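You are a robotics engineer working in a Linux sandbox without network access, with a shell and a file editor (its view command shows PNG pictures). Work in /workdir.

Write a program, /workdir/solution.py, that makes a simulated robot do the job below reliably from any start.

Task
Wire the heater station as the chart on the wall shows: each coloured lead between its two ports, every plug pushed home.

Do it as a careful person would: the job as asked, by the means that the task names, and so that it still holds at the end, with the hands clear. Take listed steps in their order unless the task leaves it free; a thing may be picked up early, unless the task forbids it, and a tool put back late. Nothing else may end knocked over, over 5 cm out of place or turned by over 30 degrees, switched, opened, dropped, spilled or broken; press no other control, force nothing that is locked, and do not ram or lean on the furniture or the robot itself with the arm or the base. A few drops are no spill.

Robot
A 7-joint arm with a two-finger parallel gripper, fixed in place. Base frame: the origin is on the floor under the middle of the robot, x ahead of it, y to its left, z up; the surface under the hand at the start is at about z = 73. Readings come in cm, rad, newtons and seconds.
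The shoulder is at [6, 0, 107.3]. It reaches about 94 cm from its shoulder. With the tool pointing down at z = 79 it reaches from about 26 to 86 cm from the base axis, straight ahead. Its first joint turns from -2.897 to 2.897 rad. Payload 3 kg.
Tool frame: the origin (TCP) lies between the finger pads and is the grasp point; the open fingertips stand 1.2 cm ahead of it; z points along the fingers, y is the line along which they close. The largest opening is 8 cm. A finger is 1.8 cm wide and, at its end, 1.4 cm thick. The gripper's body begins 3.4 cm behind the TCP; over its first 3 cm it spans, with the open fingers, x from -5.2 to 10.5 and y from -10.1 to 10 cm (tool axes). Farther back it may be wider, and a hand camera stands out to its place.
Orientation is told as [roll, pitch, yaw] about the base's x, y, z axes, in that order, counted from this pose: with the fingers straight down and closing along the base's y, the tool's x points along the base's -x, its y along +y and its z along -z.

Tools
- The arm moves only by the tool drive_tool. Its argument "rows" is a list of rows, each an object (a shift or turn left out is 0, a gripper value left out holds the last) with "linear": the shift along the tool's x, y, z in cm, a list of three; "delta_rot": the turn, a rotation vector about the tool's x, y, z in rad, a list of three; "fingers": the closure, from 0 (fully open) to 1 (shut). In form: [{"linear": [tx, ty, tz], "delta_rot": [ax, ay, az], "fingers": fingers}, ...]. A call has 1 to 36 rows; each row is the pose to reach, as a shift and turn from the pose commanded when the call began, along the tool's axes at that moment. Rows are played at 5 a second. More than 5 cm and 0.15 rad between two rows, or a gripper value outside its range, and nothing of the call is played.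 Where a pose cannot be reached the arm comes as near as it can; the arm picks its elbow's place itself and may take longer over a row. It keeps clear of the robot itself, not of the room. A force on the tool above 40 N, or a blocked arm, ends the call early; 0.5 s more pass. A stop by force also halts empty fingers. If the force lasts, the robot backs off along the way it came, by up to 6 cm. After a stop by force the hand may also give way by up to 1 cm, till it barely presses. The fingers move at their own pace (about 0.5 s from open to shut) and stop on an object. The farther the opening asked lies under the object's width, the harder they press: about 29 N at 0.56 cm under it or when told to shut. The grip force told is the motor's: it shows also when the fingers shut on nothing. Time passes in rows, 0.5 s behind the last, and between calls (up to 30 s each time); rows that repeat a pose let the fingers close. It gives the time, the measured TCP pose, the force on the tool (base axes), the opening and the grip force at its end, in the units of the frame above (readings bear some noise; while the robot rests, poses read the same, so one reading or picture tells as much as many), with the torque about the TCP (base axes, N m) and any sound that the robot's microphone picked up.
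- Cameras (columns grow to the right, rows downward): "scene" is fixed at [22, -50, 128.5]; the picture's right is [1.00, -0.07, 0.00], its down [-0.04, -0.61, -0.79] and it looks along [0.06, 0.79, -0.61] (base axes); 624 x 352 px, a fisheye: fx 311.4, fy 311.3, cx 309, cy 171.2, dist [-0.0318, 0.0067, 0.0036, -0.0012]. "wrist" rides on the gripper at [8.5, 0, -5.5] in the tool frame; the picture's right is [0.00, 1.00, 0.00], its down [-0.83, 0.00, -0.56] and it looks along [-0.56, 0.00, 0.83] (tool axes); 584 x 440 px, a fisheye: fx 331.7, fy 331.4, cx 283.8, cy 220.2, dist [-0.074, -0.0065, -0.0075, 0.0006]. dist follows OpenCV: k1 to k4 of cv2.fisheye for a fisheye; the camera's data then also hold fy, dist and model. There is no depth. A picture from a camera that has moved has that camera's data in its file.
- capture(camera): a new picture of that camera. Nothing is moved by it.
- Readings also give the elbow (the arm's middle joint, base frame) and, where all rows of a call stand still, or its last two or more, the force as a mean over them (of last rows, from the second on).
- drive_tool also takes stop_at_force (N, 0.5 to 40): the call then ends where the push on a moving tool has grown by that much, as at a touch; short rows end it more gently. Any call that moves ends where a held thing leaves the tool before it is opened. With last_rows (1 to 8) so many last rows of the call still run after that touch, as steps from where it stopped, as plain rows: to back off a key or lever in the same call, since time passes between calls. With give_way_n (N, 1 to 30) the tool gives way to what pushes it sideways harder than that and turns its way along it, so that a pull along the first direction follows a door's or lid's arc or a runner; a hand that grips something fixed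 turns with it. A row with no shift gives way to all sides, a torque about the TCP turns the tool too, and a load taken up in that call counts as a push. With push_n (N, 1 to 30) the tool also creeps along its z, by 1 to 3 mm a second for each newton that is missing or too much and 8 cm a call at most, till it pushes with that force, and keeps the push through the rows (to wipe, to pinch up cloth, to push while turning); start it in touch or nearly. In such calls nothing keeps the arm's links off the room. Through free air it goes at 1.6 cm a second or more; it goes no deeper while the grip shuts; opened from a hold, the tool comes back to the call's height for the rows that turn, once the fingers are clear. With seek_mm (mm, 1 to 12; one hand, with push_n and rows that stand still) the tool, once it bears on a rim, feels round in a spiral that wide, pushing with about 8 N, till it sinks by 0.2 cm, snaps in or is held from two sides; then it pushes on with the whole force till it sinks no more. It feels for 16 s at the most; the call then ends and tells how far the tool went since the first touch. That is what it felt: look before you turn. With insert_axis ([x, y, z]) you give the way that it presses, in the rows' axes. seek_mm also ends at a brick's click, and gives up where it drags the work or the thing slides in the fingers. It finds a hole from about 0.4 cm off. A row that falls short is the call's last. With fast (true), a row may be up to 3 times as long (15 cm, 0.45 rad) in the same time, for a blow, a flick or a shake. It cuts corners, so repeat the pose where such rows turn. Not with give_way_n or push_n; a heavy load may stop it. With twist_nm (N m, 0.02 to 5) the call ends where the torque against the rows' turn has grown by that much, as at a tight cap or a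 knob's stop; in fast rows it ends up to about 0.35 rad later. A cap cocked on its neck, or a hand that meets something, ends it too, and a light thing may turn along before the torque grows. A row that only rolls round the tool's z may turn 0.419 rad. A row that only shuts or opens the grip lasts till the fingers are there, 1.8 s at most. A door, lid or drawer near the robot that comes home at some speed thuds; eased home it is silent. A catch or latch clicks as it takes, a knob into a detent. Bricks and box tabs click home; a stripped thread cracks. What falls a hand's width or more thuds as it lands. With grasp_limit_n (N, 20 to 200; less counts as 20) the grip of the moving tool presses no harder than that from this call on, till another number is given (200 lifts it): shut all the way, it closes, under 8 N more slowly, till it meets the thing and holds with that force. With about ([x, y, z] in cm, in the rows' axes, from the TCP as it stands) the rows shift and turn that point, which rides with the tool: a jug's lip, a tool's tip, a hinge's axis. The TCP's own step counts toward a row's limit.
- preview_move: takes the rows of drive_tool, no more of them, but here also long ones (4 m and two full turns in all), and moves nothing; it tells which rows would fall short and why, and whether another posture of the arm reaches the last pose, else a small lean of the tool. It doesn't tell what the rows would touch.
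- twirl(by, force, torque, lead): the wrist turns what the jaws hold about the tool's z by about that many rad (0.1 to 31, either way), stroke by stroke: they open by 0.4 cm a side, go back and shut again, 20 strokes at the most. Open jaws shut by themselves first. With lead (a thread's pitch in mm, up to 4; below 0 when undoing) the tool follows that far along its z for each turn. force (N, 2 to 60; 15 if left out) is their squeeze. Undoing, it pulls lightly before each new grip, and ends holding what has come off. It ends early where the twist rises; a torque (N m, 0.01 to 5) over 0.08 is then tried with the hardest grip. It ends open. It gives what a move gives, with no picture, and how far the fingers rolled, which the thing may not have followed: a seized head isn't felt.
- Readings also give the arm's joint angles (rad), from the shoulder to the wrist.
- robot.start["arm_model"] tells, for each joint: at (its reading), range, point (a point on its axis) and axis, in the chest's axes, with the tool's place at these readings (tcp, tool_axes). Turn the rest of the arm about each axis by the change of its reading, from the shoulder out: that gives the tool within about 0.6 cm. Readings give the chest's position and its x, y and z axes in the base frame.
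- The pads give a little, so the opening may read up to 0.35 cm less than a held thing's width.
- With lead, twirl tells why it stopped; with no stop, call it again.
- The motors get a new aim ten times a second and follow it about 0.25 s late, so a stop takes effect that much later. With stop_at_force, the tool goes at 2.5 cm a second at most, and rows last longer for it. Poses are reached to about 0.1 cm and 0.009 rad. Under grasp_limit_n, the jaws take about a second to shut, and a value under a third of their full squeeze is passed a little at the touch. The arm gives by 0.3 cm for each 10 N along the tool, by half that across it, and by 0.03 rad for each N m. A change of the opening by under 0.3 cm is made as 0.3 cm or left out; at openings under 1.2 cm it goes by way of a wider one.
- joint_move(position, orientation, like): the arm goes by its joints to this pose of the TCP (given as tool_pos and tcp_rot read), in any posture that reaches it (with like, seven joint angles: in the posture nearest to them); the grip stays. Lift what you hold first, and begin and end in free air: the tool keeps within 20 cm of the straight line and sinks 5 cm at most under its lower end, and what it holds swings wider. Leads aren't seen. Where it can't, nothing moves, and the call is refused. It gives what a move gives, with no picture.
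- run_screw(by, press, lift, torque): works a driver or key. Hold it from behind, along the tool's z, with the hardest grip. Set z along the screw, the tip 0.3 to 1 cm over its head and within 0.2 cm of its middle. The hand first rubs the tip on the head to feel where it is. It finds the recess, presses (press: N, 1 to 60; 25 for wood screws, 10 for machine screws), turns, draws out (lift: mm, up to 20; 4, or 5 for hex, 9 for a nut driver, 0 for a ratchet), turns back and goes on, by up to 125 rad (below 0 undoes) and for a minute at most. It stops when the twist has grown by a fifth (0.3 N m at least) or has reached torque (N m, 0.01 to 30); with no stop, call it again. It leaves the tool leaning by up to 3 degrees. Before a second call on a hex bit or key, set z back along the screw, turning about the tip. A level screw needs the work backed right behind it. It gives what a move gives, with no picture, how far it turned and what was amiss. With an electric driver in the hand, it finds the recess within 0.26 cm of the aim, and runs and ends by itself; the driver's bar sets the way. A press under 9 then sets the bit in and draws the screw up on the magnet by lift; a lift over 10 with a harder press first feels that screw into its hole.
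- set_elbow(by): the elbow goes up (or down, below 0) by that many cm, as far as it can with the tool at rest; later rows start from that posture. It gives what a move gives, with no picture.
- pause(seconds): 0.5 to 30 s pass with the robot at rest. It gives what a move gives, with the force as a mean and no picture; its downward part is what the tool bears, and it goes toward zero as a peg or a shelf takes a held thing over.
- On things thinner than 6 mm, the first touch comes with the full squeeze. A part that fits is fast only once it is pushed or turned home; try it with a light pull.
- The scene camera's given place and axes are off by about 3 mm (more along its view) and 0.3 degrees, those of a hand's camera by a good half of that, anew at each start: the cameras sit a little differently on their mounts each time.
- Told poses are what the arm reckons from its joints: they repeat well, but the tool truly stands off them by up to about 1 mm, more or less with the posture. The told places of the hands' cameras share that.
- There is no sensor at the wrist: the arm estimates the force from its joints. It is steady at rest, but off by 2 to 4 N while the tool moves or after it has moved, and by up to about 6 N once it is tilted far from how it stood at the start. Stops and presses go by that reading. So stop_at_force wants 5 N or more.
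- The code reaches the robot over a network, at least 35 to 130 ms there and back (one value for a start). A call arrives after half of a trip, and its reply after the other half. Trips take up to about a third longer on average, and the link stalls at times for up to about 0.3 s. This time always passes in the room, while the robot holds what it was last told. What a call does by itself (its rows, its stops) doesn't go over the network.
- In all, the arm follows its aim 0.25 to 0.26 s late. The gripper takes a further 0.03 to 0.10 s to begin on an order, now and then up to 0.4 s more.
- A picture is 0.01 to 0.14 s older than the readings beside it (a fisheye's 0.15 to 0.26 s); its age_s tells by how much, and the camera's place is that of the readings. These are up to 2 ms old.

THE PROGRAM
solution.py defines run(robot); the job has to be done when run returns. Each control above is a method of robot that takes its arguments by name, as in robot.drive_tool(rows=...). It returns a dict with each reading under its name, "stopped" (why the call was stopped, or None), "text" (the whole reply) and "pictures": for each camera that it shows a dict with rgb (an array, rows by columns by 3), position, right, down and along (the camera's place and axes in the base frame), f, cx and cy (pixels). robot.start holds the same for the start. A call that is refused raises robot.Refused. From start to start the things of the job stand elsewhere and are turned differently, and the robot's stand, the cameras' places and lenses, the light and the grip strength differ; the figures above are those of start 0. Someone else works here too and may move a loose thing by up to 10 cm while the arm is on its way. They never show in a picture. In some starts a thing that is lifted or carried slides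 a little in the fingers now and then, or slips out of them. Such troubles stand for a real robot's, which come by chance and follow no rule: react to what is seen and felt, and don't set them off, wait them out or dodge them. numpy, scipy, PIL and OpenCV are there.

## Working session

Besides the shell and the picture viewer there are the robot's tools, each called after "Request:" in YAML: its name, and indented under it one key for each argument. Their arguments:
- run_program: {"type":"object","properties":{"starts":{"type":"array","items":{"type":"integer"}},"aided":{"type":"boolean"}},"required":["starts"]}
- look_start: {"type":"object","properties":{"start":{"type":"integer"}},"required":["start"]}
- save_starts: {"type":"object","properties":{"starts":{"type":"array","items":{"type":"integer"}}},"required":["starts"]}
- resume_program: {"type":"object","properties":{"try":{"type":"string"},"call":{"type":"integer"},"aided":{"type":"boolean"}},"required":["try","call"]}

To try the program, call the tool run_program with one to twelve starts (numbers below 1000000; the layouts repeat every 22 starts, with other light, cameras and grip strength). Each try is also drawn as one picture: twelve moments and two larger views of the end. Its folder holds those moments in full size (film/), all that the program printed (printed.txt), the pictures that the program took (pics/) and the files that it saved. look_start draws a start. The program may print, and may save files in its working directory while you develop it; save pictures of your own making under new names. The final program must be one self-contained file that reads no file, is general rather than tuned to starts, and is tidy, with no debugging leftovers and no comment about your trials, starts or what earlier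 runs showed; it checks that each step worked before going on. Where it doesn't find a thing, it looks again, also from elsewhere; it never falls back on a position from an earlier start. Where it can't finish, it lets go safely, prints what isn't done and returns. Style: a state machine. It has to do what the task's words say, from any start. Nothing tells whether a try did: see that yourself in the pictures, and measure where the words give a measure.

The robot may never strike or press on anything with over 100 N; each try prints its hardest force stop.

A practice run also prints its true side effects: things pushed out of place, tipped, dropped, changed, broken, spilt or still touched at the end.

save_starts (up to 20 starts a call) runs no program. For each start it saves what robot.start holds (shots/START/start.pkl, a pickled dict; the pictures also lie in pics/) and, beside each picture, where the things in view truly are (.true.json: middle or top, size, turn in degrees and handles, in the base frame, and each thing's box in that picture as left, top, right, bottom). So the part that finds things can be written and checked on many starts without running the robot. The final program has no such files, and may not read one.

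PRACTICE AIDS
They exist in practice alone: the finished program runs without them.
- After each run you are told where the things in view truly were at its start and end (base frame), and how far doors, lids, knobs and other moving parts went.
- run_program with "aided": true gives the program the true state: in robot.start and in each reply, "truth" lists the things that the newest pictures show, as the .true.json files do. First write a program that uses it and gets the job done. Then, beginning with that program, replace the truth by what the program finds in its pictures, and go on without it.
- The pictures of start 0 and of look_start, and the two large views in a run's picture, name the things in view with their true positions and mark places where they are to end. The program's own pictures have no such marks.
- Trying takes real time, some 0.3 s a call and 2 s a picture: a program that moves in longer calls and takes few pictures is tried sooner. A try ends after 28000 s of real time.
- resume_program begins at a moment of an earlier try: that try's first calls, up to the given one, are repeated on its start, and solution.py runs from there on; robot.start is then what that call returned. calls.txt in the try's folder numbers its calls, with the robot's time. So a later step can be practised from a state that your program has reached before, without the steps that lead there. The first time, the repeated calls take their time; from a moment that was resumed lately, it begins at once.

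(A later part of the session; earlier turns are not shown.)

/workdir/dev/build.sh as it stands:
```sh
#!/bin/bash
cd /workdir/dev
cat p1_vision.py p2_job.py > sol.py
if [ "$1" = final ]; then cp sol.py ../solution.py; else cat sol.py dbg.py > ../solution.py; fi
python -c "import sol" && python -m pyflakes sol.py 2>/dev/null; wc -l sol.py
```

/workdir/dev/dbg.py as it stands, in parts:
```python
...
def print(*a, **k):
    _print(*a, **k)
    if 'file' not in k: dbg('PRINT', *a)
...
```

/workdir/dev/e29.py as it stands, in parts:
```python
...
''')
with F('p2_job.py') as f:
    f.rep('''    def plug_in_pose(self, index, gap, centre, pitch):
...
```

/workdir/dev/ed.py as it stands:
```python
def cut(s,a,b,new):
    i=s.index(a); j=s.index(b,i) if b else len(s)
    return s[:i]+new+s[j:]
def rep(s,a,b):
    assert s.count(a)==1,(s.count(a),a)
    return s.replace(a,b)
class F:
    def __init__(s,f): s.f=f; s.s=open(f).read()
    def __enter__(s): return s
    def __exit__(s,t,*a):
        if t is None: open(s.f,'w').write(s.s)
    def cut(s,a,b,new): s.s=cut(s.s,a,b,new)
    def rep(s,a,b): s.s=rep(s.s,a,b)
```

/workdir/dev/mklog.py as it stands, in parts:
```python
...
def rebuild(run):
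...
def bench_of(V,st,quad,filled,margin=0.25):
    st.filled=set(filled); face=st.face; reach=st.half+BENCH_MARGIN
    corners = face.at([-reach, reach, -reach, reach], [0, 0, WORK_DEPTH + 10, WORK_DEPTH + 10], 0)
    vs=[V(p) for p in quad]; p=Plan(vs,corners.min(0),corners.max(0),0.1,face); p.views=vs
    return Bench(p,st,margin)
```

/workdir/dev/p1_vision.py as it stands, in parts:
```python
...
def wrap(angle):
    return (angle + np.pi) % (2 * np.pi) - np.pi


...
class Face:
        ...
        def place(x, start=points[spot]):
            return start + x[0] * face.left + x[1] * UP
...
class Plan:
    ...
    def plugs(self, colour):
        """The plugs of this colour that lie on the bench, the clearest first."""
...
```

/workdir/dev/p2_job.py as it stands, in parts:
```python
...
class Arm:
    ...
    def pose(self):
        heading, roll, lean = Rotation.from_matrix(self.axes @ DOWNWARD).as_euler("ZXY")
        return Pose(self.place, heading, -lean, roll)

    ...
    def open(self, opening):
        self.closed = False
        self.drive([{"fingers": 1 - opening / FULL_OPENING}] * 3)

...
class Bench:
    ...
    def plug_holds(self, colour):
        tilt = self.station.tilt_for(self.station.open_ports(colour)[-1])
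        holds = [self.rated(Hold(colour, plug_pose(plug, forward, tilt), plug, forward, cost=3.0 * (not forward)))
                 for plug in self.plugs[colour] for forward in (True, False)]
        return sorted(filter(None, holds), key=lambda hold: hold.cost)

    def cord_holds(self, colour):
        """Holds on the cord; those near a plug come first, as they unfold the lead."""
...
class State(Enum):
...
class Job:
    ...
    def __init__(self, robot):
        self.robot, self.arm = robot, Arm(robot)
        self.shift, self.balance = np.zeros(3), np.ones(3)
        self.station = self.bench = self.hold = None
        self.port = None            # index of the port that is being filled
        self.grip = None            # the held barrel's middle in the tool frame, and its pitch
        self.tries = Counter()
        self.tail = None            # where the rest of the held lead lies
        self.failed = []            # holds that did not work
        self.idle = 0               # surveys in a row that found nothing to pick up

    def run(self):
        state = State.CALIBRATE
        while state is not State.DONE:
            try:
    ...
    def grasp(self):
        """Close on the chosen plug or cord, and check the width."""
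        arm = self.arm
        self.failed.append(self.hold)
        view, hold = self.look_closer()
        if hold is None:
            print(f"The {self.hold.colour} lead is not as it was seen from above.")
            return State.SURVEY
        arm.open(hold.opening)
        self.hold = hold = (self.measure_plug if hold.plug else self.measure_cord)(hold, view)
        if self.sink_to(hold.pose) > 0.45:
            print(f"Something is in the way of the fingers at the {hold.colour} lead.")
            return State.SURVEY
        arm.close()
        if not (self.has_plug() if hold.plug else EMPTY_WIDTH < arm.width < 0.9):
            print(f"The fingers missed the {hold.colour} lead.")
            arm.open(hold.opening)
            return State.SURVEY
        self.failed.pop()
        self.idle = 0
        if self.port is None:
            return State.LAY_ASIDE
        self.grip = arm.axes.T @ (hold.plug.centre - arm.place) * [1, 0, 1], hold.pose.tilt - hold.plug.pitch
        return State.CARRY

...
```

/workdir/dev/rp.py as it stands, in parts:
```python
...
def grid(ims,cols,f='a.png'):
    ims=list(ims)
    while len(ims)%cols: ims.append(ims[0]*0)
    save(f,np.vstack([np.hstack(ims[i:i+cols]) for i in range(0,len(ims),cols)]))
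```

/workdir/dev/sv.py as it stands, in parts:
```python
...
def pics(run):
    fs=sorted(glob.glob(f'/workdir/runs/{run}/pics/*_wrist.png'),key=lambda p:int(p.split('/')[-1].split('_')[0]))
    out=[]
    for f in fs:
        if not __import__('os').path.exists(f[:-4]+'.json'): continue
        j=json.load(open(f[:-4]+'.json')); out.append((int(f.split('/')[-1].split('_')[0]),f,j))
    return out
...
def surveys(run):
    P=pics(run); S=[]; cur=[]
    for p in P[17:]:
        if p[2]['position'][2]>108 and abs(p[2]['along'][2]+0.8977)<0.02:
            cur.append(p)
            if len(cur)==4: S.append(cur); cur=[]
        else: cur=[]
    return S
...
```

```bash
cd /workdir/dev; sed -n 1,140p p1_vision.py; cat dbg.py; cat summ.py; cat mkres.py; cat t27.py
```

```text
"""Wire the heater station as the chart on the wall shows.

The hand camera finds the row of ports and reads the chart. Leads that lie in
front of the units are laid aside. Each lead is then lifted by one plug, laid
out so that its other plug lands on a free spot, and both plugs are pushed
home; the supply lead comes last. Lengths are in cm, angles in rad, forces in N.
"""
from collections import Counter
from contextlib import suppress
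from dataclasses import dataclass, field, replace
from enum import Enum, auto
from itertools import product, takewhile

import cv2
import numpy as np
from scipy import ndimage, optimize
from scipy.spatial.transform import Rotation

TABLE = 73.0
UP = np.array([0.0, 0.0, 1.0])

# Plugs: a strain relief, a coloured barrel and a pin, in that order.
BARREL = 3.0
RELIEF = 1.0
RELIEF_RADIUS = 0.42
RADIUS = {"red": 0.8, "blue": 0.8, "yellow": 0.65, "green": 0.65, "white": 0.7}
PIN = {"red": 3.0, "blue": 3.0, "yellow": 1.4, "green": 1.4, "white": 1.0}
COLOURS = tuple(RADIUS)
SUPPLY_COLOUR = "white"
# Share of red, green and blue above or below grey, with the bench taken as grey.
CHROMA = {"red": (0.239, -0.109, -0.129), "yellow": (0.146, 0.067, -0.211),
          "blue": (-0.145, -0.047, 0.194), "green": (-0.110, 0.173, -0.062)}
PORT_RADIUS = 1.25
PORT_COUNT = 2 * len(COLOURS)

# The hand camera's nominal place and axes (right, down, along) in the tool frame.
CAMERA_PLACE = np.array([8.5, 0.0, -5.45])
CAMERA_AXES = np.array([[0.0, 1.0, 0.0], [-0.8272, 0.0, -0.562], [-0.562, 0.0, 0.8272]])
FULL_OPENING = 8.0

# The arm and the hand.
DOWNWARD = np.diag([-1.0, 1.0, -1.0])
SHOULDER = np.array([6.0, 0.0, 107.3])
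SWIVEL_MIDDLE, SWIVEL_RANGE = np.radians([45.0, 158.0])
WRIST_BACK, WRIST_ASIDE = 20.7, 8.8
EASY_STRETCH, MAX_STRETCH = 69.5, 71.2
EASY_POSTURE = np.array([0.0, 0.2, 0.0, 2.0, 0.0, 1.0, 0.0])
MAX_ROWS = 36
FINGER = 1.4
# Outer points of the hand in the tool frame: fingers, body, its box, camera and wrist.
HAND = np.array([(-0.9, y, 1.2) for y in (-2.9, 0, 2.9)]
                + [(x, y, -3.4) for x in (-2.4, 2.4) for y in np.linspace(-10.1, 10.1, 9)]
                + [(-5.2, y, -4.7) for y in (-4, 0, 4)]
                + [(10.5, y, z) for y in (-4.5, 0, 4.5) for z in (-3.4, -8)] + [(6, 0, -21)])

# How leads are held. The fingers lean forward, with the camera looking along the plug.
TILT, MAX_TILT = np.radians([20.0, 25.5])
MAX_ROLL = 0.17
SURVEY_TILT = np.radians(-8.0)
PITCH_RANGE = np.radians([11.0, 32.0])
GRIP_OPENING = 2.8
NARROW_PLAY = 0.9
GRIP_SETBACK, CORD_SETBACK = 0.7, 0.2
PLUG_GRIP_HEIGHT = 1.58
CORD_GRIP_HEIGHT = 1.51
EMPTY_WIDTH = 0.1
HOVER = 12.0
CLEAR_HEIGHT = 14.0

# How leads hang, and the room that they are given on the bench.
CORD_RADIUS = 0.2
SPARE_LENGTH = 24.0
HANG_OFFSET = 9.0
MAX_LIFT, HOIST_RADIUS = 59.0, 62.0
LOOP_DEPTH = 16.0
FRONT_DEPTH = 24.0
EASY_DEPTH, WORK_DEPTH, EDGE_DEPTH = 33.0, 43.0, 54.0
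BENCH_MARGIN = 26.0

GUARD = 10.0
RIM_FORCE = 8.0
SEAT_FORCE = 14.0
PUSH_FORCE = 30.0
SIDE_FORCE = 18.0
# How far off the face a plug may seem and still be home; more if it was heard to snap in.
HOME_GAP, SNAPPED_GAP = 0.1, 0.2

# How much of a plug's outline has to show for a fit to count.
LYING_SHARE, HELD_SHARE, SEATED_SHARE = 0.4, 0.85, 0.55

LOOK_OFFSETS = (0.0, 4.0, -4.0, 7.0)
MAX_SURVEYS = 90
MAX_IDLE_SURVEYS = 8
MAX_TROUBLES = 40
MAX_PUSH_STEPS = 40


def direction(heading, pitch=0.0):
    """Unit vector(s) with this heading about z and this rise."""
    heading = np.asarray(heading, float)
    return np.stack([np.cos(heading) * np.cos(pitch), np.sin(heading) * np.cos(pitch),
                     np.sin(pitch) + 0 * heading], -1)


def wrap(angle):
    return (angle + np.pi) % (2 * np.pi) - np.pi


def ramp(value, low, high):
    return np.clip((value - low) / (high - low), 0, 1)


def distance(a, b):
    """Distance on the bench's plane."""
    return np.linalg.norm((np.asarray(a) - np.asarray(b))[..., :2], axis=-1)


def disc(diameter):
    size = int(diameter) | 1
    return cv2.getStructuringElement(cv2.MORPH_ELLIPSE, (size, size))


def sample(image, uv):
    """Bilinear values of a one-channel image at (column, row) places."""
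    return ndimage.map_coordinates(image, [uv[..., 1], uv[..., 0]], order=1, mode="nearest")


def peaks(score, spacing, floor):
    """(row, column) of the local maxima above a floor, the highest first."""
    top = (score >= ndimage.maximum_filter(score, int(spacing) | 1)) & (score > floor)
    labels, count = ndimage.label(top)
    spots = np.round(ndimage.center_of_mass(top, labels, range(1, count + 1))).astype(int)
    return sorted(map(tuple, spots), key=lambda spot: -score[spot])


# ---------------------------------------------------------------- pictures

class View:
    """One picture of the hand's fisheye camera, with its geometry."""



# ---- development tail
import pickle as _pk, time as _tm
np.set_printoptions(suppress=True, precision=2, linewidth=200)
_LOG = open('dbg.txt', 'w', buffering=1)
_N = [0, 0.0]
def dbg(*a): print(f'[{_N[0]} {_N[1]:.0f}s]', *a, file=_LOG)
_print = print
def print(*a, **k):
    _print(*a, **k)
    if 'file' not in k: dbg('PRINT', *a)
class _Spy:
    def __init__(s, r): s.r = r; s.start = r.start; s.Refused = r.Refused; s.log = []
    def __getattr__(s, name):
        def call(**kw):
            try: out = getattr(s.r, name)(**kw)
            except s.Refused as e:
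                dbg('   REFUSED', name, str(e)[:200]); raise
            _N[0] += 1; _N[1] = out.get('time', _N[1])
            keep = {k: v for k, v in out.items() if k != 'pictures'}
            keep['call'] = (name, kw); keep['n'] = _N[0]; s.log.append(keep)
            if name == 'preview_move':
                if 'fall short' in out['text']: dbg('   preview', out['text'][:260].replace('\n', ' '))
            elif name != 'capture':
                if out.get('stopped') or out.get('heard') or name != 'drive_tool' or 'seek_mm' in kw:
                    dbg('   ', name, 'stopped:', str(out.get('stopped'))[:200], 'heard:', out.get('heard'), out['tool_pos'], out['force'], out['grip_width'], out['joint angles'])
            return out
        return call
def _wrapf(name, show):
    f = globals()[name]
    def g(*a, **k):
        r = f(*a, **k); dbg('  ', name, show(r, a)); return r
    globals()[name] = g
_wrapf('fit_held_plug', lambda r, a: f'{a[1]} centre {r[0]} exp {a[2]} pitch {np.degrees(r[1]):.1f} exp {np.degrees(a[3]):.1f} share {r[2]:.2f}')
_wrapf('fit_seated_plug', lambda r, a: f'{a[1]} gap {r[0]:.2f} share {r[1]:.2f}')
_wrapf('fit_lying_plug', lambda r, a: f'{r[0].colour} {r[0].centre} h {np.degrees(r[0].heading):.0f} p {np.degrees(r[0].pitch):.1f} share {r[1]:.2f} from {a[1].centre} {np.degrees(a[1].heading):.0f}')
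_wrapf('locate_ports', lambda r, a: f'{r[0]}\n{np.array(r[1]).T}')
_wrapf('true_cord_point', lambda r, a: f'{a[2]} {r} shift {r - a[3]}')
_wrapf('find_foot_line', lambda r, a: r)
def _wrapm(cls, name, show):
    f = getattr(cls, name)
    def g(s, *a, **k):
        r = f(s, *a, **k); dbg('  ', name, show(s, r, a)); return r
    setattr(cls, name, g)
def _hs(h): return h and f'{h.colour} {"plug" if h.plug else "cord"} fwd={h.forward} {h.pose.place} h {np.degrees(wrap(h.pose.heading)):.0f} cost {h.cost:.1f} o {h.opening:.1f}'
_cov = Bench.covers
def _c2(s, a, b):
    r = _cov(s, a, b)
    if r: dbg('   covers', a, b)
    return r
Bench.covers = _c2
_wrapm(Bench, 'lane', lambda s, r, a: r[:, :2].ravel())
_wrapm(Bench, 'landing', lambda s, r, a: f'{r[0][:2]} {np.degrees(r[1]):.0f}')
_wrapm(Job, 'sink_to', lambda s, r, a: f'{r:.2f} {s.arm.place} j {s.arm.reading["joint angles"]}')
_wrapm(Job, 'look_over_bench', lambda s, r, a: ' '.join(f'{c}:' + ','.join(f'({p.centre[0]:.0f} {p.centre[1]:.0f} h{np.degrees(p.heading):.0f} s{p.score:.1f})' for p in ps) for c, ps in r.plugs.items() if s.station.open_ports(c)))
_nudge = Arm.nudge
_TR = []
def _n2(s, shift):
    f = _nudge(s, shift); _TR.append((s.place, f, s.clicked)); return f
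Arm.nudge = _n2
def _state(name):
    f = getattr(Job, name)
    def g(s):
        _TR.clear(); t = _tm.process_time(); r = f(s); extra = ''
        if name == 'survey' and r is State.GRASP: extra = f'{_hs(s.hold)} port {s.port}'
        if name == 'grasp': extra = f'w {s.arm.width} fz ' + ' '.join(f'{q[1][2] - _TR[0][1][2]:.0f}' for q in _TR)
        if name == 'calibrate': extra = f'{s.shift} {s.balance}'
        if name == 'push':
            off = s.gap() + s.arm.place[0]
            extra = ' '.join(f'{off - q[0][0]:.2f}:{(_TR[0][1] - q[1])[0]:.0f}{"*" * q[2]}' for q in _TR) + f' lat {(_TR[-2][1] - _TR[0][1])[1:]}'
        dbg(name.upper(), '->', r.name, extra, f'cpu {_tm.process_time() - t:.1f}')
        return r
    setattr(Job, name, g)
for _s in State:
    if _s is not State.DONE: _state(_s.name.lower())
def run(robot):
    spy = _Spy(robot); job = Job(spy)
    try: job.run()
    finally:
        st = job.station
        _pk.dump({'log': spy.log, 'shift': job.shift, 'balance': job.balance,
                  'station': st and (st.face.point, st.face.heading, st.ports, st.colours)}, open('log.pkl', 'wb'))
import re,sys,glob
for pat in sys.argv[1:]:
  for d in sorted(glob.glob(f'/workdir/runs/{pat}*')):
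    print('==',d.split('/')[-1]); line=''
    for l in open(d+'/dbg.txt'):
        m=re.match(r'\[(\d+) (\d+)s\] +(.*)',l)
        if not m: continue
        n,t,b=m.groups()
        g=re.match(r'SURVEY -> GRASP (\w+) (\w+) fwd=(\w+) \[ *(\S+) +(\S+) .* h (\S+) cost (\S+) o (\S+) port (\w+)',b)
        if g:
            if line: print(line)
            line=f"{n} {g[1]} {g[2]}{'' if g[3]=='True' else '-back'} {float(g[4]):.0f},{float(g[5]):.0f} h{g[6]} c{g[7]}{' n' if g[8]!='2.8' else ''} >{'aside' if g[9]=='None' else g[9]}"
        elif b.startswith('SURVEY -> SURVEY'): line+=f' IDLE@{n}'
        elif b.startswith('covers'): line+=' cov:'+''.join(w[0] for w in b.split()[1:])
        elif b.startswith('PRINT') and 'chart shows,' not in b: line+=f' !{n} '+b[6:70]
        elif b.startswith('fit_held'):
            g=re.search(r'pitch (\S+) exp (\S+) share (\S+)',b); line+=f' p{float(g[1]):.0f}/{float(g[2]):.0f}'+(f' s{g[3]}' if float(g[3])<0.85 else '')
        elif b.startswith('PUSH'):
            f=[int(x) for x in re.findall(r':(-?\d+)',b)]; line+=f" F{max(f)}{'*' if '* lat' in b else ' NOSNAP'}"
        elif b.startswith('fit_seated'):
            g=re.search(r'gap (\S+) share (\S+)',b)
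            if float(g[1])>0.2 or float(g[2])<0.6: line+=f' gap@{n} {g[1]}/{g[2]}'
        elif b.startswith('preview'): line+=' pv'
        elif 'stopped:' in b and 'stopped: None' not in b: line+=f' STOP@{n}'
        elif 'heard:' in b and not re.search(r'heard: (None|snap)',b): line+=f' HEARD@{n} '+b.split('heard:')[1][:20]
        elif b.startswith('FINISH'): line+=f' END {t}s'
    print(line.replace(' pv pv pv',' pv3'))
# usage: mkres.py run filled state [extra python]
import sys,pickle,numpy as np
import os; f=f'/workdir/runs/{sys.argv[1]}/log.pkl'; d=pickle.load(open(f if os.path.exists(f) else f'/tmp/{sys.argv[1]}.pkl','rb')); p,h,ports,cols=d['station']
tail=f'''
_old=Job.calibrate
def _resume(s):
    s.shift,s.balance=np.array({list(map(float,d['shift']))}),np.array({list(map(float,d['balance']))})
    s.station=Station(Face(np.array({p.tolist()}),{float(h)}),[np.array(q) for q in {[q.tolist() for q in ports]}],{tuple(cols)},set({sys.argv[2]}))
    s.arm.reading=s.robot.pause(seconds=0.5)
    {sys.argv[4] if len(sys.argv)>4 else 'pass'}
    return State.{sys.argv[3]}
Job.calibrate=_resume
'''
open('/workdir/solution.py','w').write(open('sol.py').read()+open('dbg.py').read()+tail)
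from mklog import *
import sys
def callmap(run):
    P=[p for p in pics(run) if p[0]>0]
    L=[l.split() for l in open(f'/workdir/runs/{run}/calls.txt')]
    caps=[int(l[0]) for l in L if l[3]=='capture']
    return P,L,dict(zip([p[0] for p in P][::-1],caps[::-1]))
if __name__=='__main__':
    run=sys.argv[1]; P,L,m=callmap(run); S=surveys(run); V,st=rebuild(run)
    print([(k,m[q[0][0]]) for k,q in enumerate(S)])
    ims=[]
    for k in map(int,sys.argv[2].split(',')):
        im=top([V(p) for p in S[k]],cell=0.25); cv2.putText(im,f'{k}',(5,40),0,.6,(0,255,255),1); ims.append(im)
    grid(ims,4)
```

```bash
cd /workdir/dev; ./build.sh; python t27.py 025_start2418 10,11,12,13,14,15,16,17 >/dev/null; sed -n 600,790p /workdir/runs/025_start2418/calls.txt | cut -c1-150 | head -80; cat /workdir/runs/025_start2418/printed.txt
```

```text
1690 sol.py
600 1069.5 s drive_tool
601 1070.9 s drive_tool
602 1072.7 s drive_tool
603 1074.5 s drive_tool
604 1076.1 s drive_tool
605 1076.2 s capture
606 1077.1 s drive_tool
607 1079.3 s drive_tool
608 1080.7 s drive_tool
609 1080.8 s capture
610 1083.5 s drive_tool
611 1083.6 s capture
612 1086.2 s drive_tool
613 1086.3 s capture
614 1088.9 s drive_tool
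615 1089.0 s capture
616 1090.7 s preview_move
617 1094.5 s drive_tool
618 1096.5 s drive_tool
619 1096.6 s capture
620 1098.6 s drive_tool
621 1100.3 s drive_tool
622 1100.4 s capture
623 1104.8 s drive_tool
624 1106.2 s drive_tool
625 1107.6 s drive_tool
626 1109.0 s drive_tool
627 1110.4 s drive_tool
628 1111.8 s drive_tool
629 1113.2 s drive_tool
630 1114.6 s drive_tool
631 1116.2 s drive_tool
632 1116.3 s preview_move
633 1136.2 s drive_tool
634 1141.4 s drive_tool
635 1142.2 s joint_move
636 1150.0 s drive_tool
637 1152.6 s drive_tool
638 1154.0 s drive_tool
639 1155.4 s drive_tool
640 1156.9 s drive_tool
641 1158.1 s drive_tool
642 1161.5 s drive_tool
643 1162.7 s drive_tool
644 1162.8 s capture
645 1165.4 s drive_tool
646 1165.5 s capture
647 1168.1 s drive_tool
648 1168.2 s capture
649 1170.8 s drive_tool
650 1170.9 s capture
651 1172.7 s preview_move
652 1176.3 s drive_tool
653 1178.3 s drive_tool
654 1178.4 s capture
655 1180.4 s drive_tool
656 1181.8 s drive_tool
657 1181.9 s capture
658 1186.3 s drive_tool
659 1187.7 s drive_tool
660 1189.1 s drive_tool
661 1190.5 s drive_tool
662 1191.9 s drive_tool
663 1193.3 s drive_tool
664 1194.7 s drive_tool
665 1196.1 s drive_tool
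666 1197.7 s drive_tool
667 1197.8 s preview_move
668 1217.7 s drive_tool
669 1223.1 s drive_tool
670 1224.6 s joint_move
671 1232.4 s drive_tool
672 1235.0 s drive_tool
673 1236.4 s drive_tool
674 1238.0 s drive_tool
675 1239.6 s drive_tool
676 1240.8 s drive_tool
677 1244.2 s drive_tool
678 1245.3 s drive_tool
679 1245.5 s capture
The chart shows, from left to right: red, yellow, yellow, red, white, blue, green, green, blue, white
CARRY was cut short: the arm fell short of its aim
All leads are wired as the chart shows.
```

View /workdir/dev/a.png

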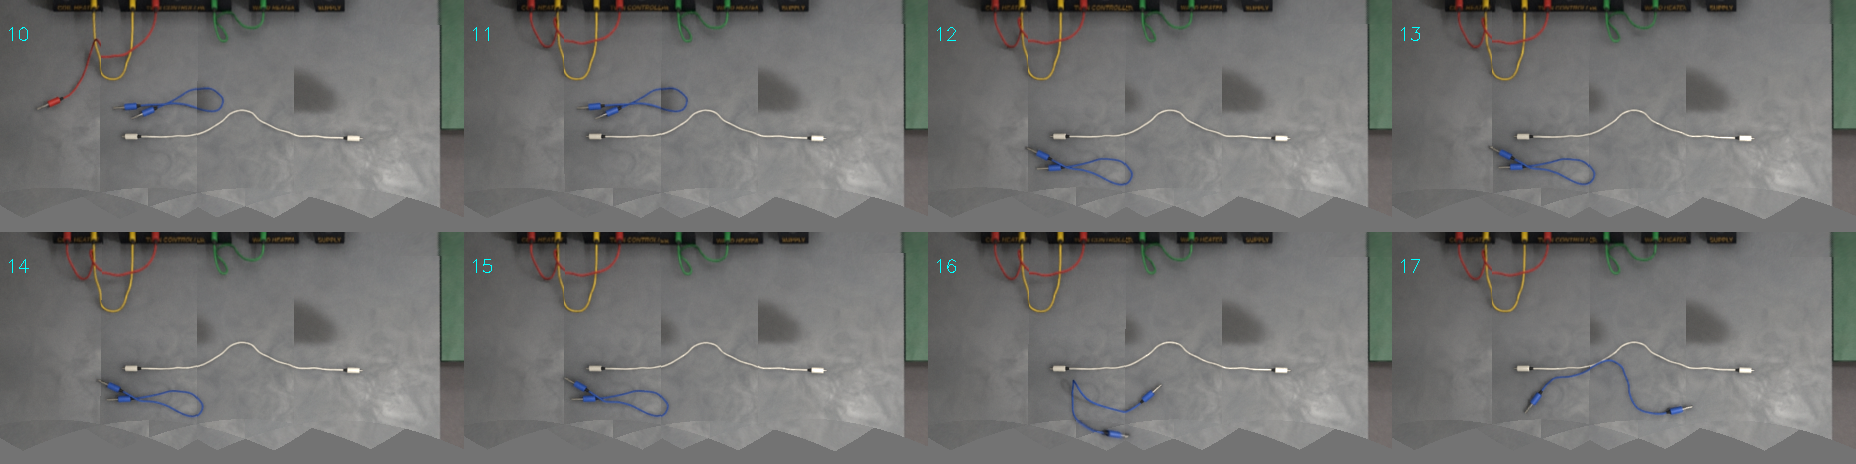

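```bash
cd /workdir/dev; cat mklog.py; ls /workdir/runs/025_start2418/pics | head -400 | tail -150 | tr '\n' ' '
```

```text
"""station, shift and balance from the pictures of a final-build run"""
from sv import *
def rebuild(run):
    P=pics(run); P=[p for p in P if p[0]>0]
    vs=[view(p) for p in P[:3]]
    shift=np.median([camera_shift(v) for v in vs],axis=0)
    x, y = np.meshgrid(np.arange(40.0, 62), np.arange(-25.0, 25))
    colours, free = vs[1].warp(np.stack([x, y, np.full_like(x, TABLE)], -1)); g=np.median(colours[free],axis=0); bal=g/g.mean()
    def V(p,w=8.0):
        j=dict(p[2]); j['rgb']=np.array(Image.open(p[1]).convert('RGB')); return View(j,shift,bal,w)
    face,half=find_foot_line([V(p) for p in P[3:6]])
    face,ports=locate_ports([V(p) for p in P[6:15]],face)
    cols=tuple("red yellow yellow red white blue green green blue white".split())
    pickle.dump({'log':[],'shift':shift,'balance':bal,'station':(face.point,face.heading,ports,cols)},open(f'/tmp/{run}.pkl','wb'))
    return V,Station(face,ports,cols)
def bench_of(V,st,quad,filled,margin=0.25):
    st.filled=set(filled); face=st.face; reach=st.half+BENCH_MARGIN
    corners = face.at([-reach, reach, -reach, reach], [0, 0, WORK_DEPTH + 10, WORK_DEPTH + 10], 0)
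    vs=[V(p) for p in quad]; p=Plan(vs,corners.min(0),corners.max(0),0.1,face); p.views=vs
    return Bench(p,st,margin)
440_wrist.json 440_wrist.png 458_wrist.json 458_wrist.png 462_wrist.json 462_wrist.png 464_wrist.json 464_wrist.png 466_wrist.json 466_wrist.png 470_wrist.json 470_wrist.png 476_wrist.json 476_wrist.png 481_wrist.json 481_wrist.png 502_wrist.json 502_wrist.png 505_wrist.json 505_wrist.png 507_wrist.json 507_wrist.png 511_wrist.json 511_wrist.png 517_wrist.json 517_wrist.png 523_wrist.json 523_wrist.png 537_wrist.json 537_wrist.png 556_wrist.json 556_wrist.png 560_wrist.json 560_wrist.png 562_wrist.json 562_wrist.png 564_wrist.json 564_wrist.png 569_wrist.json 569_wrist.png 573_wrist.json 573_wrist.png 577_wrist.json 577_wrist.png 594_wrist.json 594_wrist.png 617_wrist.json 617_wrist.png 622_wrist.json 622_wrist.png 624_wrist.json 624_wrist.png 626_wrist.json 626_wrist.png 628_wrist.json 628_wrist.png 634_wrist.json 634_wrist.png 640_wrist.json 640_wrist.png 654_wrist.json 654_wrist.png 676_wrist.json 676_wrist.png 680_wrist.json 680_wrist.png 682_wrist.json 682_wrist.png 684_wrist.json 684_wrist.png 686_wrist.json 686_wrist.png 690_wrist.json 690_wrist.png 693_wrist.json 693_wrist.png 716_wrist.json 716_wrist.png 719_wrist.json 719_wrist.png 721_wrist.json 721_wrist.png 723_wrist.json 723_wrist.png 727_wrist.json 727_wrist.png 730_wrist.json 730_wrist.png 753_wrist.json 753_wrist.png 755_wrist.json 755_wrist.png 757_wrist.json 757_wrist.png 759_wrist.json 759_wrist.png 763_wrist.json 763_wrist.png 766_wrist.json 766_wrist.png 789_wrist.json 789_wrist.png 791_wrist.json 791_wrist.png 793_wrist.json 793_wrist.png 795_wrist.json 795_wrist.png 799_wrist.json 799_wrist.png 802_wrist.json 802_wrist.png 825_wrist.json 825_wrist.png 827_wrist.json 827_wrist.png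 829_wrist.json 829_wrist.png 831_wrist.json 831_wrist.png 835_wrist.json 835_wrist.png 838_wrist.json 838_wrist.png 861_wrist.json 861_wrist.png 863_wrist.json 863_wrist.png 865_wrist.json 865_wrist.png 867_wrist.json 867_wrist.png 871_wrist.json 871_wrist.png 877_wrist.json 877_wrist.png 936_wrist.json 936_wrist.png 940_wrist.json 940_wrist.png 943_wrist.json 943_wrist.png 945_wrist.json 945_wrist.png 949_wrist.json 949_wrist.png 955_wrist.json 955_wrist.png 974_wrist.json 974_wrist.png 
```

```bash
cd /workdir/dev; cat > t28.py <<'E'
from mklog import *
run='025_start2418'; S=surveys(run); V,st=rebuild(run)
ims=[]
for k in (11,12,14,15):
    b=bench_of(V,st,S[k],[0,1,2,3,6,7])
    print(k,[(p.centre[:2].round(1),round(np.degrees(p.heading))) for p in b.plugs['blue']])
    for h in b.plug_holds('blue')[:3]+b.cord_holds('blue')[:4]:
        print('   ',h.plug is not None,h.pose.place[:2].round(1),round(np.degrees(wrap(h.pose.heading))),round(h.cost,1),round(h.away,1),h.forward,h.opening)
P=pics(run)
sel=[p for p in P if p[0] in (727,730,763,766,799,802,835,838,871,877)]
for p in sel:
    im=np.array(Image.open(p[1]).convert('RGB')); im=cv2.resize(im,None,fx=.75,fy=.75); cv2.putText(im,str(p[0]),(5,20),0,.6,(0,255,255),1); ims.append(im[:,:,::-1].copy())
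grid(ims,4)
E
python t28.py; sed -n '/def cord(/,/def crossings/p' p1_vision.py
```

```text
11 [(array([55.4, 17.5]), 93), (array([54.2, 13.1]), 117)]
    False [56.1  8.6] 102 10.6 5.1 True 2.8
    False [56.2  8.2] -65 10.9 5.1 False 2.8
    False [56.   8.9] -73 10.9 4.4 False 2.8
    False [56.1  8.7] -63 11.0 4.7 False 2.8
12 [(array([43.3, 21.5]), 62), (array([40.1, 18.6]), 92)]
    False [39.8 13.4] 94 11.3 5.4 True 2.8
    False [42.3  5. ] 85 12.0 14.0 True 2.8
    False [42.3  4.4] 84 12.1 14.6 True 2.8
    False [42.4  5.6] 86 12.2 13.4 True 2.8
14 [(array([43.3, 21.7]), 62), (array([40.3, 19.2]), 90)]
    False [39.9 14.6] 94 12.0 4.8 True 2.8
    False [39.8 14. ] 87 12.1 5.4 True 2.8
    False [39.8 14. ] 87 12.1 5.4 True 2.8
    False [42.2  5. ] 85 12.3 14.5 True 2.8
15 [(array([43.6, 21.1]), 57), (array([40.3, 18.9]), 88)]
    False [42.3  4.4] 85 12.2 14.8 True 2.8
    False [42.2  3.8] 82 12.4 15.4 True 2.8
    False [42.2  3.8] 82 12.4 15.4 True 2.8
    False [42.4  5.6] 85 12.5 13.7 True 2.8
    def cord(self, colour):
        """Points along the cord of this colour where it runs alone, and its headings there."""
        points = self.points[self.mask(colour, 4.0)]
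        _, first = np.unique(np.floor(points[:, :2] / 0.6), axis=0, return_index=True)
        centres, headings = [], []
        for point in points[first]:
            near = points[distance(points, point) < 0.9]
            if len(near) * self.cell ** 2 < 0.3:
                continue
            sizes, axes = np.linalg.eigh(np.cov(near[:, :2].T))
            if sizes[0] < 0.2 ** 2 and sizes[1] > 0.4 ** 2:
                centres.append(near.mean(0))
                headings.append(np.arctan2(axes[1, 1], axes[0, 1]))
        return np.reshape(centres, (-1, 3)), np.array(headings)

    def clearance(self, colours):
        """A layer that gives the distance to the nearest lead of these colours."""
        leads = np.any([self.mask(colour, 1.5) for colour in colours], axis=0)
        return np.float32(ndimage.distance_transform_edt(~leads) * self.cell)


def fit_lying_plug(views, plug):
    """A plug's pose from close views, and how much of its outline they confirm.

    With one view the plug is taken to lie flat; with more, its cord may prop it up.
    """
    def model(x):
        return plug_bodies(plug.colour, x[:3], direction(x[3], x[4]))

    ray, fits = views[0].place - plug.centre, []
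    spread = [0.5, 0.5, 0.15, 0.3, 0.1] if len(views) > 1 else [0.5, 0.5, 0.01, 0.3, 0.005]
    for rise, pitch in ((0.0, 0.0), (0.4, -0.3))[:len(views)]:
        guess = np.r_[plug.centre + rise * ray / ray[2], plug.heading, pitch]
        x, share = fit_outlines(views, plug.colour, model, guess, spread, (8, 5, 3, 2))
        fits.append((Plug(plug.colour, x[:3], x[3], x[4]), share))
        if share > LYING_SHARE:
            break
    return max(fits, key=lambda fit: fit[1])


def true_cord_point(first, second, colour, point):
    """Where a cord truly runs that seems, in the first view, to lie on the bench at this point."""
    ray = first.place - point
    points = point + np.arange(-1.0, 8.0, 0.05)[:, None] * ray / ray[2]
    shine = sample(second.contrast(colour), second.project(points))
    shine -= np.percentile(shine, 30)
    runs, _ = ndimage.label((shine > 0.5 * shine.max()) & (shine > 8))
    return points[runs == 1].mean(0) if runs.any() else point


def barrel_axis(pitch):
    """The axis, in the tool frame, of a held plug that lies level at this tilt of the tool."""
    return np.array([-np.cos(pitch), 0.0, np.sin(pitch)])


def rim_steps(view, image, centres, pitch, radius, degrees, inside=0.035, outside=0.035):
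    """Steps in the image across an arc round the axis of a held plug; 90 degrees is its top."""
    across, up, _ = direction(np.radians(degrees)).T
    ring = across[:, None] * [0, 1, 0] - up[:, None] * barrel_axis(pitch + np.pi / 2)
    inner, outer = (sample(image, view.project(view.tool_place + (centres[..., None, :] + r * ring) @ view.tool_axes.T))
                    for r in (radius - inside, radius + outside))
    return inner - outer


def fit_held_plug(view, colour, expected, pitch):
    """Barrel middle and pitch of the held plug in the tool frame, and the share of its relief that shows.

    The strain relief and the sides of the rear face give the place, the top of the front rim the pitch.
    """
    radius, axis, down = RADIUS[colour], barrel_axis(pitch), barrel_axis(pitch + np.pi / 2)
    image, tint, sides = view.contrast(colour), view.tint(colour), np.linspace(-35, 25, 8)
    rear = expected - BARREL / 2 * axis
    for reach in (1.4, 0.1):
        shifts = reach * np.stack(np.meshgrid(np.linspace(-1, 1, 29), np.linspace(-1, 1, 101)), -1).reshape(-1, 2)
        rears = rear + shifts @ [axis, down]
        relief = -rim_steps(view, image, rears, pitch, RELIEF_RADIUS, np.linspace(-15, 195, 30))
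        flanks = rim_steps(view, image, rears + 0.1 * axis, pitch, radius, np.r_[sides, 180 - sides])
        edges = np.hstack([relief, flanks])
        best = np.argmax((np.sign(edges) * np.sqrt(np.abs(edges))).sum(1) * (1 - 0.08 * (shifts ** 2).sum(1)))
        rear = rears[best]

    def front_rim(lean):
        front = rear + (BARREL - 0.05) * barrel_axis(lean)
        steps = rim_steps(view, tint, front, lean, radius, np.linspace(45, 135, 15), 0.09, 0.05)
        return np.median(steps) * np.exp(-0.5 * ((lean - pitch) / 0.25) ** 2)

    pitch = max(pitch + np.linspace(-0.5, 0.25, 76), key=front_rim)
    return rear + BARREL / 2 * barrel_axis(pitch), pitch, np.mean(relief[best] > max(np.median(relief[best]) / 4, 2))


def fit_seated_plug(view, colour, port, face):
    """How far a plug in a port is from home, by its gap and its skew, and the confirmed share of its outline."""
    def model(x):
        axis = direction(face.heading + x[3])
        return plug_bodies(colour, port - (BARREL / 2 + x[0]) * axis + x[1] * face.left + x[2] * UP, axis)

    image = view.contrast(colour)
    guess = max(([gap, 0, 0, skew] for gap, skew in product(np.arange(-0.2, PIN[colour], 0.1), (0, 0.06, -0.06))),
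                key=lambda x: outline_strength(view, image, model(x)))
    x, share = fit_outlines([view], colour, model, guess, [0.5, 0.1, 0.02, 0.05], (3, 2, 2))
    return x[0] + BARREL * max(abs(x[3]) - 0.015, 0), share
```

```bash
cd /workdir/dev; python - <<'E'
from ed import F
with F('p2_job.py') as f:
    f.rep("""        self.failed.pop()
        self.idle = 0
        if self.port is None:
            return State.LAY_ASIDE
""","""        self.idle = 0
        if self.port is None:
            return State.LAY_ASIDE
        self.failed.pop()
""")
    f.rep("self.failed = []            # holds that did not work","self.failed = []            # holds that did not lead to a port")
E
sed -n 784,1040p /workdir/runs/025_start2418/calls.txt | awk '{printf "%s:%s:%s ", $1,$2,substr($4,1,4)} END{print ""}'; ls /workdir/runs/025_start2418; python t27.py 025_start2418 16,17,18,19,20
```

```text
784:1493.6:capt 785:1496.2:driv 786:1496.3:capt 787:1498.9:driv 788:1499.0:capt 789:1501.6:driv 790:1501.7:capt 791:1503.0:prev 792:1505.4:driv 793:1507.5:driv 794:1507.6:capt 795:1509.4:driv 796:1515.6:driv 797:1517.0:driv 798:1519.0:set_ 799:1520.0:paus 800:1520.2:capt 801:1521.8:driv 802:1523.2:driv 803:1524.6:driv 804:1526.0:driv 805:1527.4:driv 806:1528.8:driv 807:1530.2:driv 808:1531.8:driv 809:1532.0:prev 810:1532.0:prev 811:1532.1:prev 812:1542.9:driv 813:1543.1:prev 814:1553.9:driv 815:1558.7:driv 816:1560.0:set_ 817:1561.1:paus 818:1562.6:driv 819:1563.8:set_ 820:1564.9:paus 821:1566.4:driv 822:1567.9:set_ 823:1569.0:paus 824:1570.5:driv 825:1571.9:set_ 826:1573.0:paus 827:1574.5:driv 828:1575.9:set_ 829:1577.0:paus 830:1578.5:driv 831:1579.7:set_ 832:1580.8:paus 833:1582.3:driv 834:1583.7:set_ 835:1584.7:paus 836:1588.5:driv 837:1591.1:driv 838:1592.5:driv 839:1593.8:driv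 840:1595.5:driv 841:1596.8:driv 842:1600.2:driv 843:1601.4:driv 844:1601.5:capt 845:1604.1:driv 846:1605.7:set_ 847:1606.8:paus 848:1606.9:capt 849:1611.3:join 850:1613.9:driv 851:1614.0:capt 852:1616.7:driv 853:1616.7:capt 854:1617.9:prev 855:1622.9:driv 856:1624.9:driv 857:1625.0:capt 858:1626.8:driv 859:1630.8:driv 860:1632.2:driv 861:1633.1:set_ 862:1634.2:paus 863:1634.3:capt 864:1636.0:driv 865:1637.4:driv 866:1638.8:driv 867:1640.2:driv 868:1641.6:driv 869:1643.0:driv 870:1644.4:driv 871:1646.0:driv 872:1646.1:prev 873:1666.4:driv 874:1673.8:driv 875:1675.5:join 876:1683.3:driv 877:1684.9:driv 878:1686.0:set_ 879:1687.2:paus 880:1689.8:driv 881:1690.0:capt 882:1691.2:driv 883:1692.2:driv 884:1693.6:driv 885:1695.0:driv 886:1696.4:driv 887:1697.8:driv 888:1699.2:driv 889:1700.6:driv 890:1702.0:driv 891:1703.4:driv 892:1704.8:driv 893:1706.2:driv 894:1707.6:driv 895:1709.0:driv 896:1710.4:driv 897:1711.8:driv 898:1713.2:driv 899:1714.6:driv 900:1716.0:driv 901:1717.4:driv 902:1718.8:driv 903:1721.0:driv 904:1722.8:driv 905:1724.2:driv 906:1725.1:set_ 907:1726.2:paus 908:1726.3:capt 909:1727.4:driv 910:1728.3:set_ 911:1729.4:paus 912:1731.9:driv 913:1733.5:driv 914:1733.6:capt 915:1736.2:driv 916:1736.3:capt 917:1738.9:driv 918:1739.0:capt 919:1741.6:driv 920:1743.0:set_ 921:1744.2:paus 922:1744.3:capt 923:1745.4:prev 924:1750.0:driv 925:1752.0:driv 926:1752.1:capt 927:1753.7:driv 928:1757.7:driv 929:1759.1:driv 930:1759.2:capt 931:1760.8:driv 932:1762.2:driv 933:1763.6:driv 934:1765.0:driv 935:1766.4:driv 936:1767.8:driv 937:1769.2:driv 938:1770.8:driv 939:1780.3:driv 940:1781.4:set_ 941:1782.5:paus 942:1785.2:driv 943:1785.3:capt 944:1786.4:driv 945:1787.2:driv 946:1788.6:driv 947:1790.0:driv 948:1791.4:driv 949:1792.8:driv 950:1794.2:driv 951:1795.6:driv 952:1797.0:driv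 953:1798.4:driv 954:1799.8:driv 955:1801.2:driv 956:1802.6:driv 957:1804.0:driv 958:1805.5:driv 959:1806.9:driv 960:1808.3:driv 961:1809.7:driv 962:1811.1:driv 963:1813.4:driv 964:1815.2:driv 965:1816.6:driv 966:1817.7:set_ 967:1818.8:paus 968:1818.9:capt 969:1819.8:driv 970:1820.7:set_ 971:1821.8:paus 972:1825.7:driv 973:1828.0:driv 974:1828.1:capt 975:1830.7:driv 976:1830.8:capt 977:1833.5:driv 978:1833.6:capt 979:1836.2:driv 980:1837.1:set_ 981:1838.2:paus 982:1838.3:capt 983:1839.4:prev 984:1842.9:driv 985:1845.0:join 986:1847.0:driv 987:1847.1:capt 988:1849.1:driv 989:1853.2:driv 990:1854.5:driv 991:1855.5:set_ 992:1856.6:paus 993:1856.7:capt 994:1858.4:driv 995:1859.8:driv 996:1861.2:driv 997:1862.6:driv 998:1864.0:driv 999:1865.4:driv 1000:1866.8:driv 1001:1868.4:driv 1002:1868.5:prev 1003:1892.9:driv 1004:1898.8:driv 1005:1901.1:join 1006:1908.9:driv 1007:1912.9:driv 1008:1914.0:set_ 1009:1915.1:paus 1010:1918.3:driv 1011:1918.4:capt 1012:1919.7:driv 1013:1920.5:driv 1014:1921.9:driv 1015:1923.3:driv 1016:1924.7:driv 1017:1926.1:driv 1018:1927.5:driv 1019:1929.0:driv 1020:1930.3:driv 1021:1931.8:driv 1022:1933.1:driv 1023:1934.5:driv 1024:1936.4:driv 1025:1938.2:driv 1026:1939.6:driv 1027:1939.7:capt 1028:1940.7:driv 1029:1943.0:driv 1030:1944.4:driv 1031:1944.5:capt 1032:1947.1:driv 1033:1947.2:capt 1034:1949.8:driv 1035:1949.9:capt 1036:1952.5:driv 1037:1953.5:set_ 1038:1954.5:paus 1039:1954.7:capt 1040:1955.8:prev 
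calls.txt
film
film.png
pics
printed.txt
solution.py
[(0, 56), (1, 124), (2, 163), (3, 197), (4, 253), (5, 304), (6, 344), (7, 398), (8, 437), (9, 493), (10, 552), (11, 609), (12, 644), (13, 679), (14, 714), (15, 749), (16, 784), (17, 844), (18, 914), (19, 974), (20, 1031)]
```

View /workdir/dev/a.png

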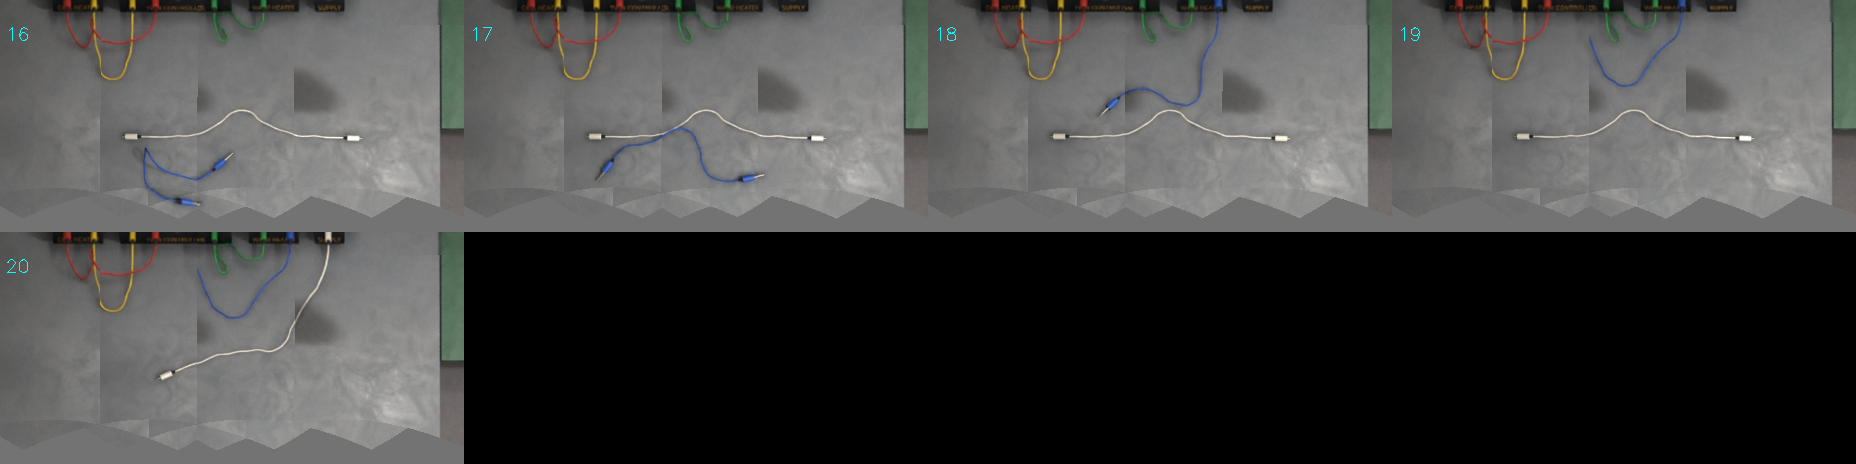

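```bash
cd /workdir/dev; ./build.sh; python mkres.py 025_start2418 "[0,1,2,3,6,7]" SURVEY; tail -12 ../solution.py | cut -c1-200
```

```text
1690 sol.py
        st = job.station
        _pk.dump({'log': spy.log, 'shift': job.shift, 'balance': job.balance,
                  'station': st and (st.face.point, st.face.heading, st.ports, st.colours)}, open('log.pkl', 'wb'))

_old=Job.calibrate
def _resume(s):
    s.shift,s.balance=np.array([-0.05536815574864776, 0.04403178853095974, -0.18767201956047436]),np.array([0.938620388507843, 0.9918860793113708, 1.0694935321807861])
    s.station=Station(Face(np.array([79.70406245096193, 0.8021496017360015, 73.0]),-0.0005671760657885749),[np.array(q) for q in [[79.72277916618005, 33.80197864968078, 77.10596358319262], [79.7193721
    s.arm.reading=s.robot.pause(seconds=0.5)
    pass
    return State.SURVEY
Job.calibrate=_resume
```

Request:
resume_program:
  try: "025_start2418"
  call: 781

```text
start 2418: the program ran to its end; ended at 2106 s after 428 calls; force stops 1, the hardest at 40 N; side effects: none; picture: runs/030_start2418/film.png
truly, at the start (base frame, cm): red lead middle [77.3, -17.3, 73.3]; red plug middle [72.9, -5.3, 73.8], turned 22.0 degrees; red plug middle [77.2, -3.2, 73.8], turned -114.0 degrees; yellow lead middle [61.5, -36.4, 73.3]; yellow plug middle [56.5, -27.1, 73.6], turned -47.0 degrees; yellow plug middle [61.1, -25.8, 73.6], turned -137.0 degrees; blue lead middle [74.9, 22.8, 73.3]; blue plug middle [71.9, 9.7, 73.8], turned -175.0 degrees; blue plug middle [76.6, 9.0, 73.8], turned -13.0 degrees; green lead middle [65.4, 31.3, 73.3]; green plug middle [57.3, 24.5, 73.6], turned -174.0 degrees; green plug middle [61.2, 21.6, 73.6], turned 178.0 degrees; white lead middle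 [55.1, 8.9, 73.3]; white plug middle [55.5, -6.9, 73.7], turned -152.0 degrees; white plug middle [60.2, -6.1, 73.7], turned 2.0 degrees
truly, at the end (base frame, cm): red lead middle [69.5, 24.0, 75.8]; red plug middle [79.3, 33.9, 77.2], turned 90.0 degrees; red plug middle [79.3, 11.6, 77.2], turned 91.0 degrees; yellow lead middle [68.8, 21.6, 75.1]; yellow plug middle [78.5, 27.9, 77.2], turned 99.0 degrees; yellow plug middle [78.5, 16.8, 77.2], turned 109.0 degrees; blue lead middle [70.7, -10.0, 75.4]; blue plug middle [79.3, -21.1, 77.2], turned -88.0 degrees; blue plug middle [79.3, 1.2, 77.2], turned -89.0 degrees; green lead middle [71.5, -6.8, 76.5]; green plug middle [78.5, -4.0, 77.2], turned 89.0 degrees; green plug middle [78.5, -15.1, 77.2], turned -87.0 degrees; white lead middle [66.8, -13.0, 74.5]; white plug middle [78.3, -32.1, 77.2], turned 83.0 degrees; white plug middle [78.3, 6.4, 77.2], turned 81.0 degrees
truly, parts that move: brown mailer left inner wall turns from 90 (shut) to 0 (open) degrees: 0 at the start, 0 to 0 on the way, 0 at the end
All leads are wired as the chart shows.
```

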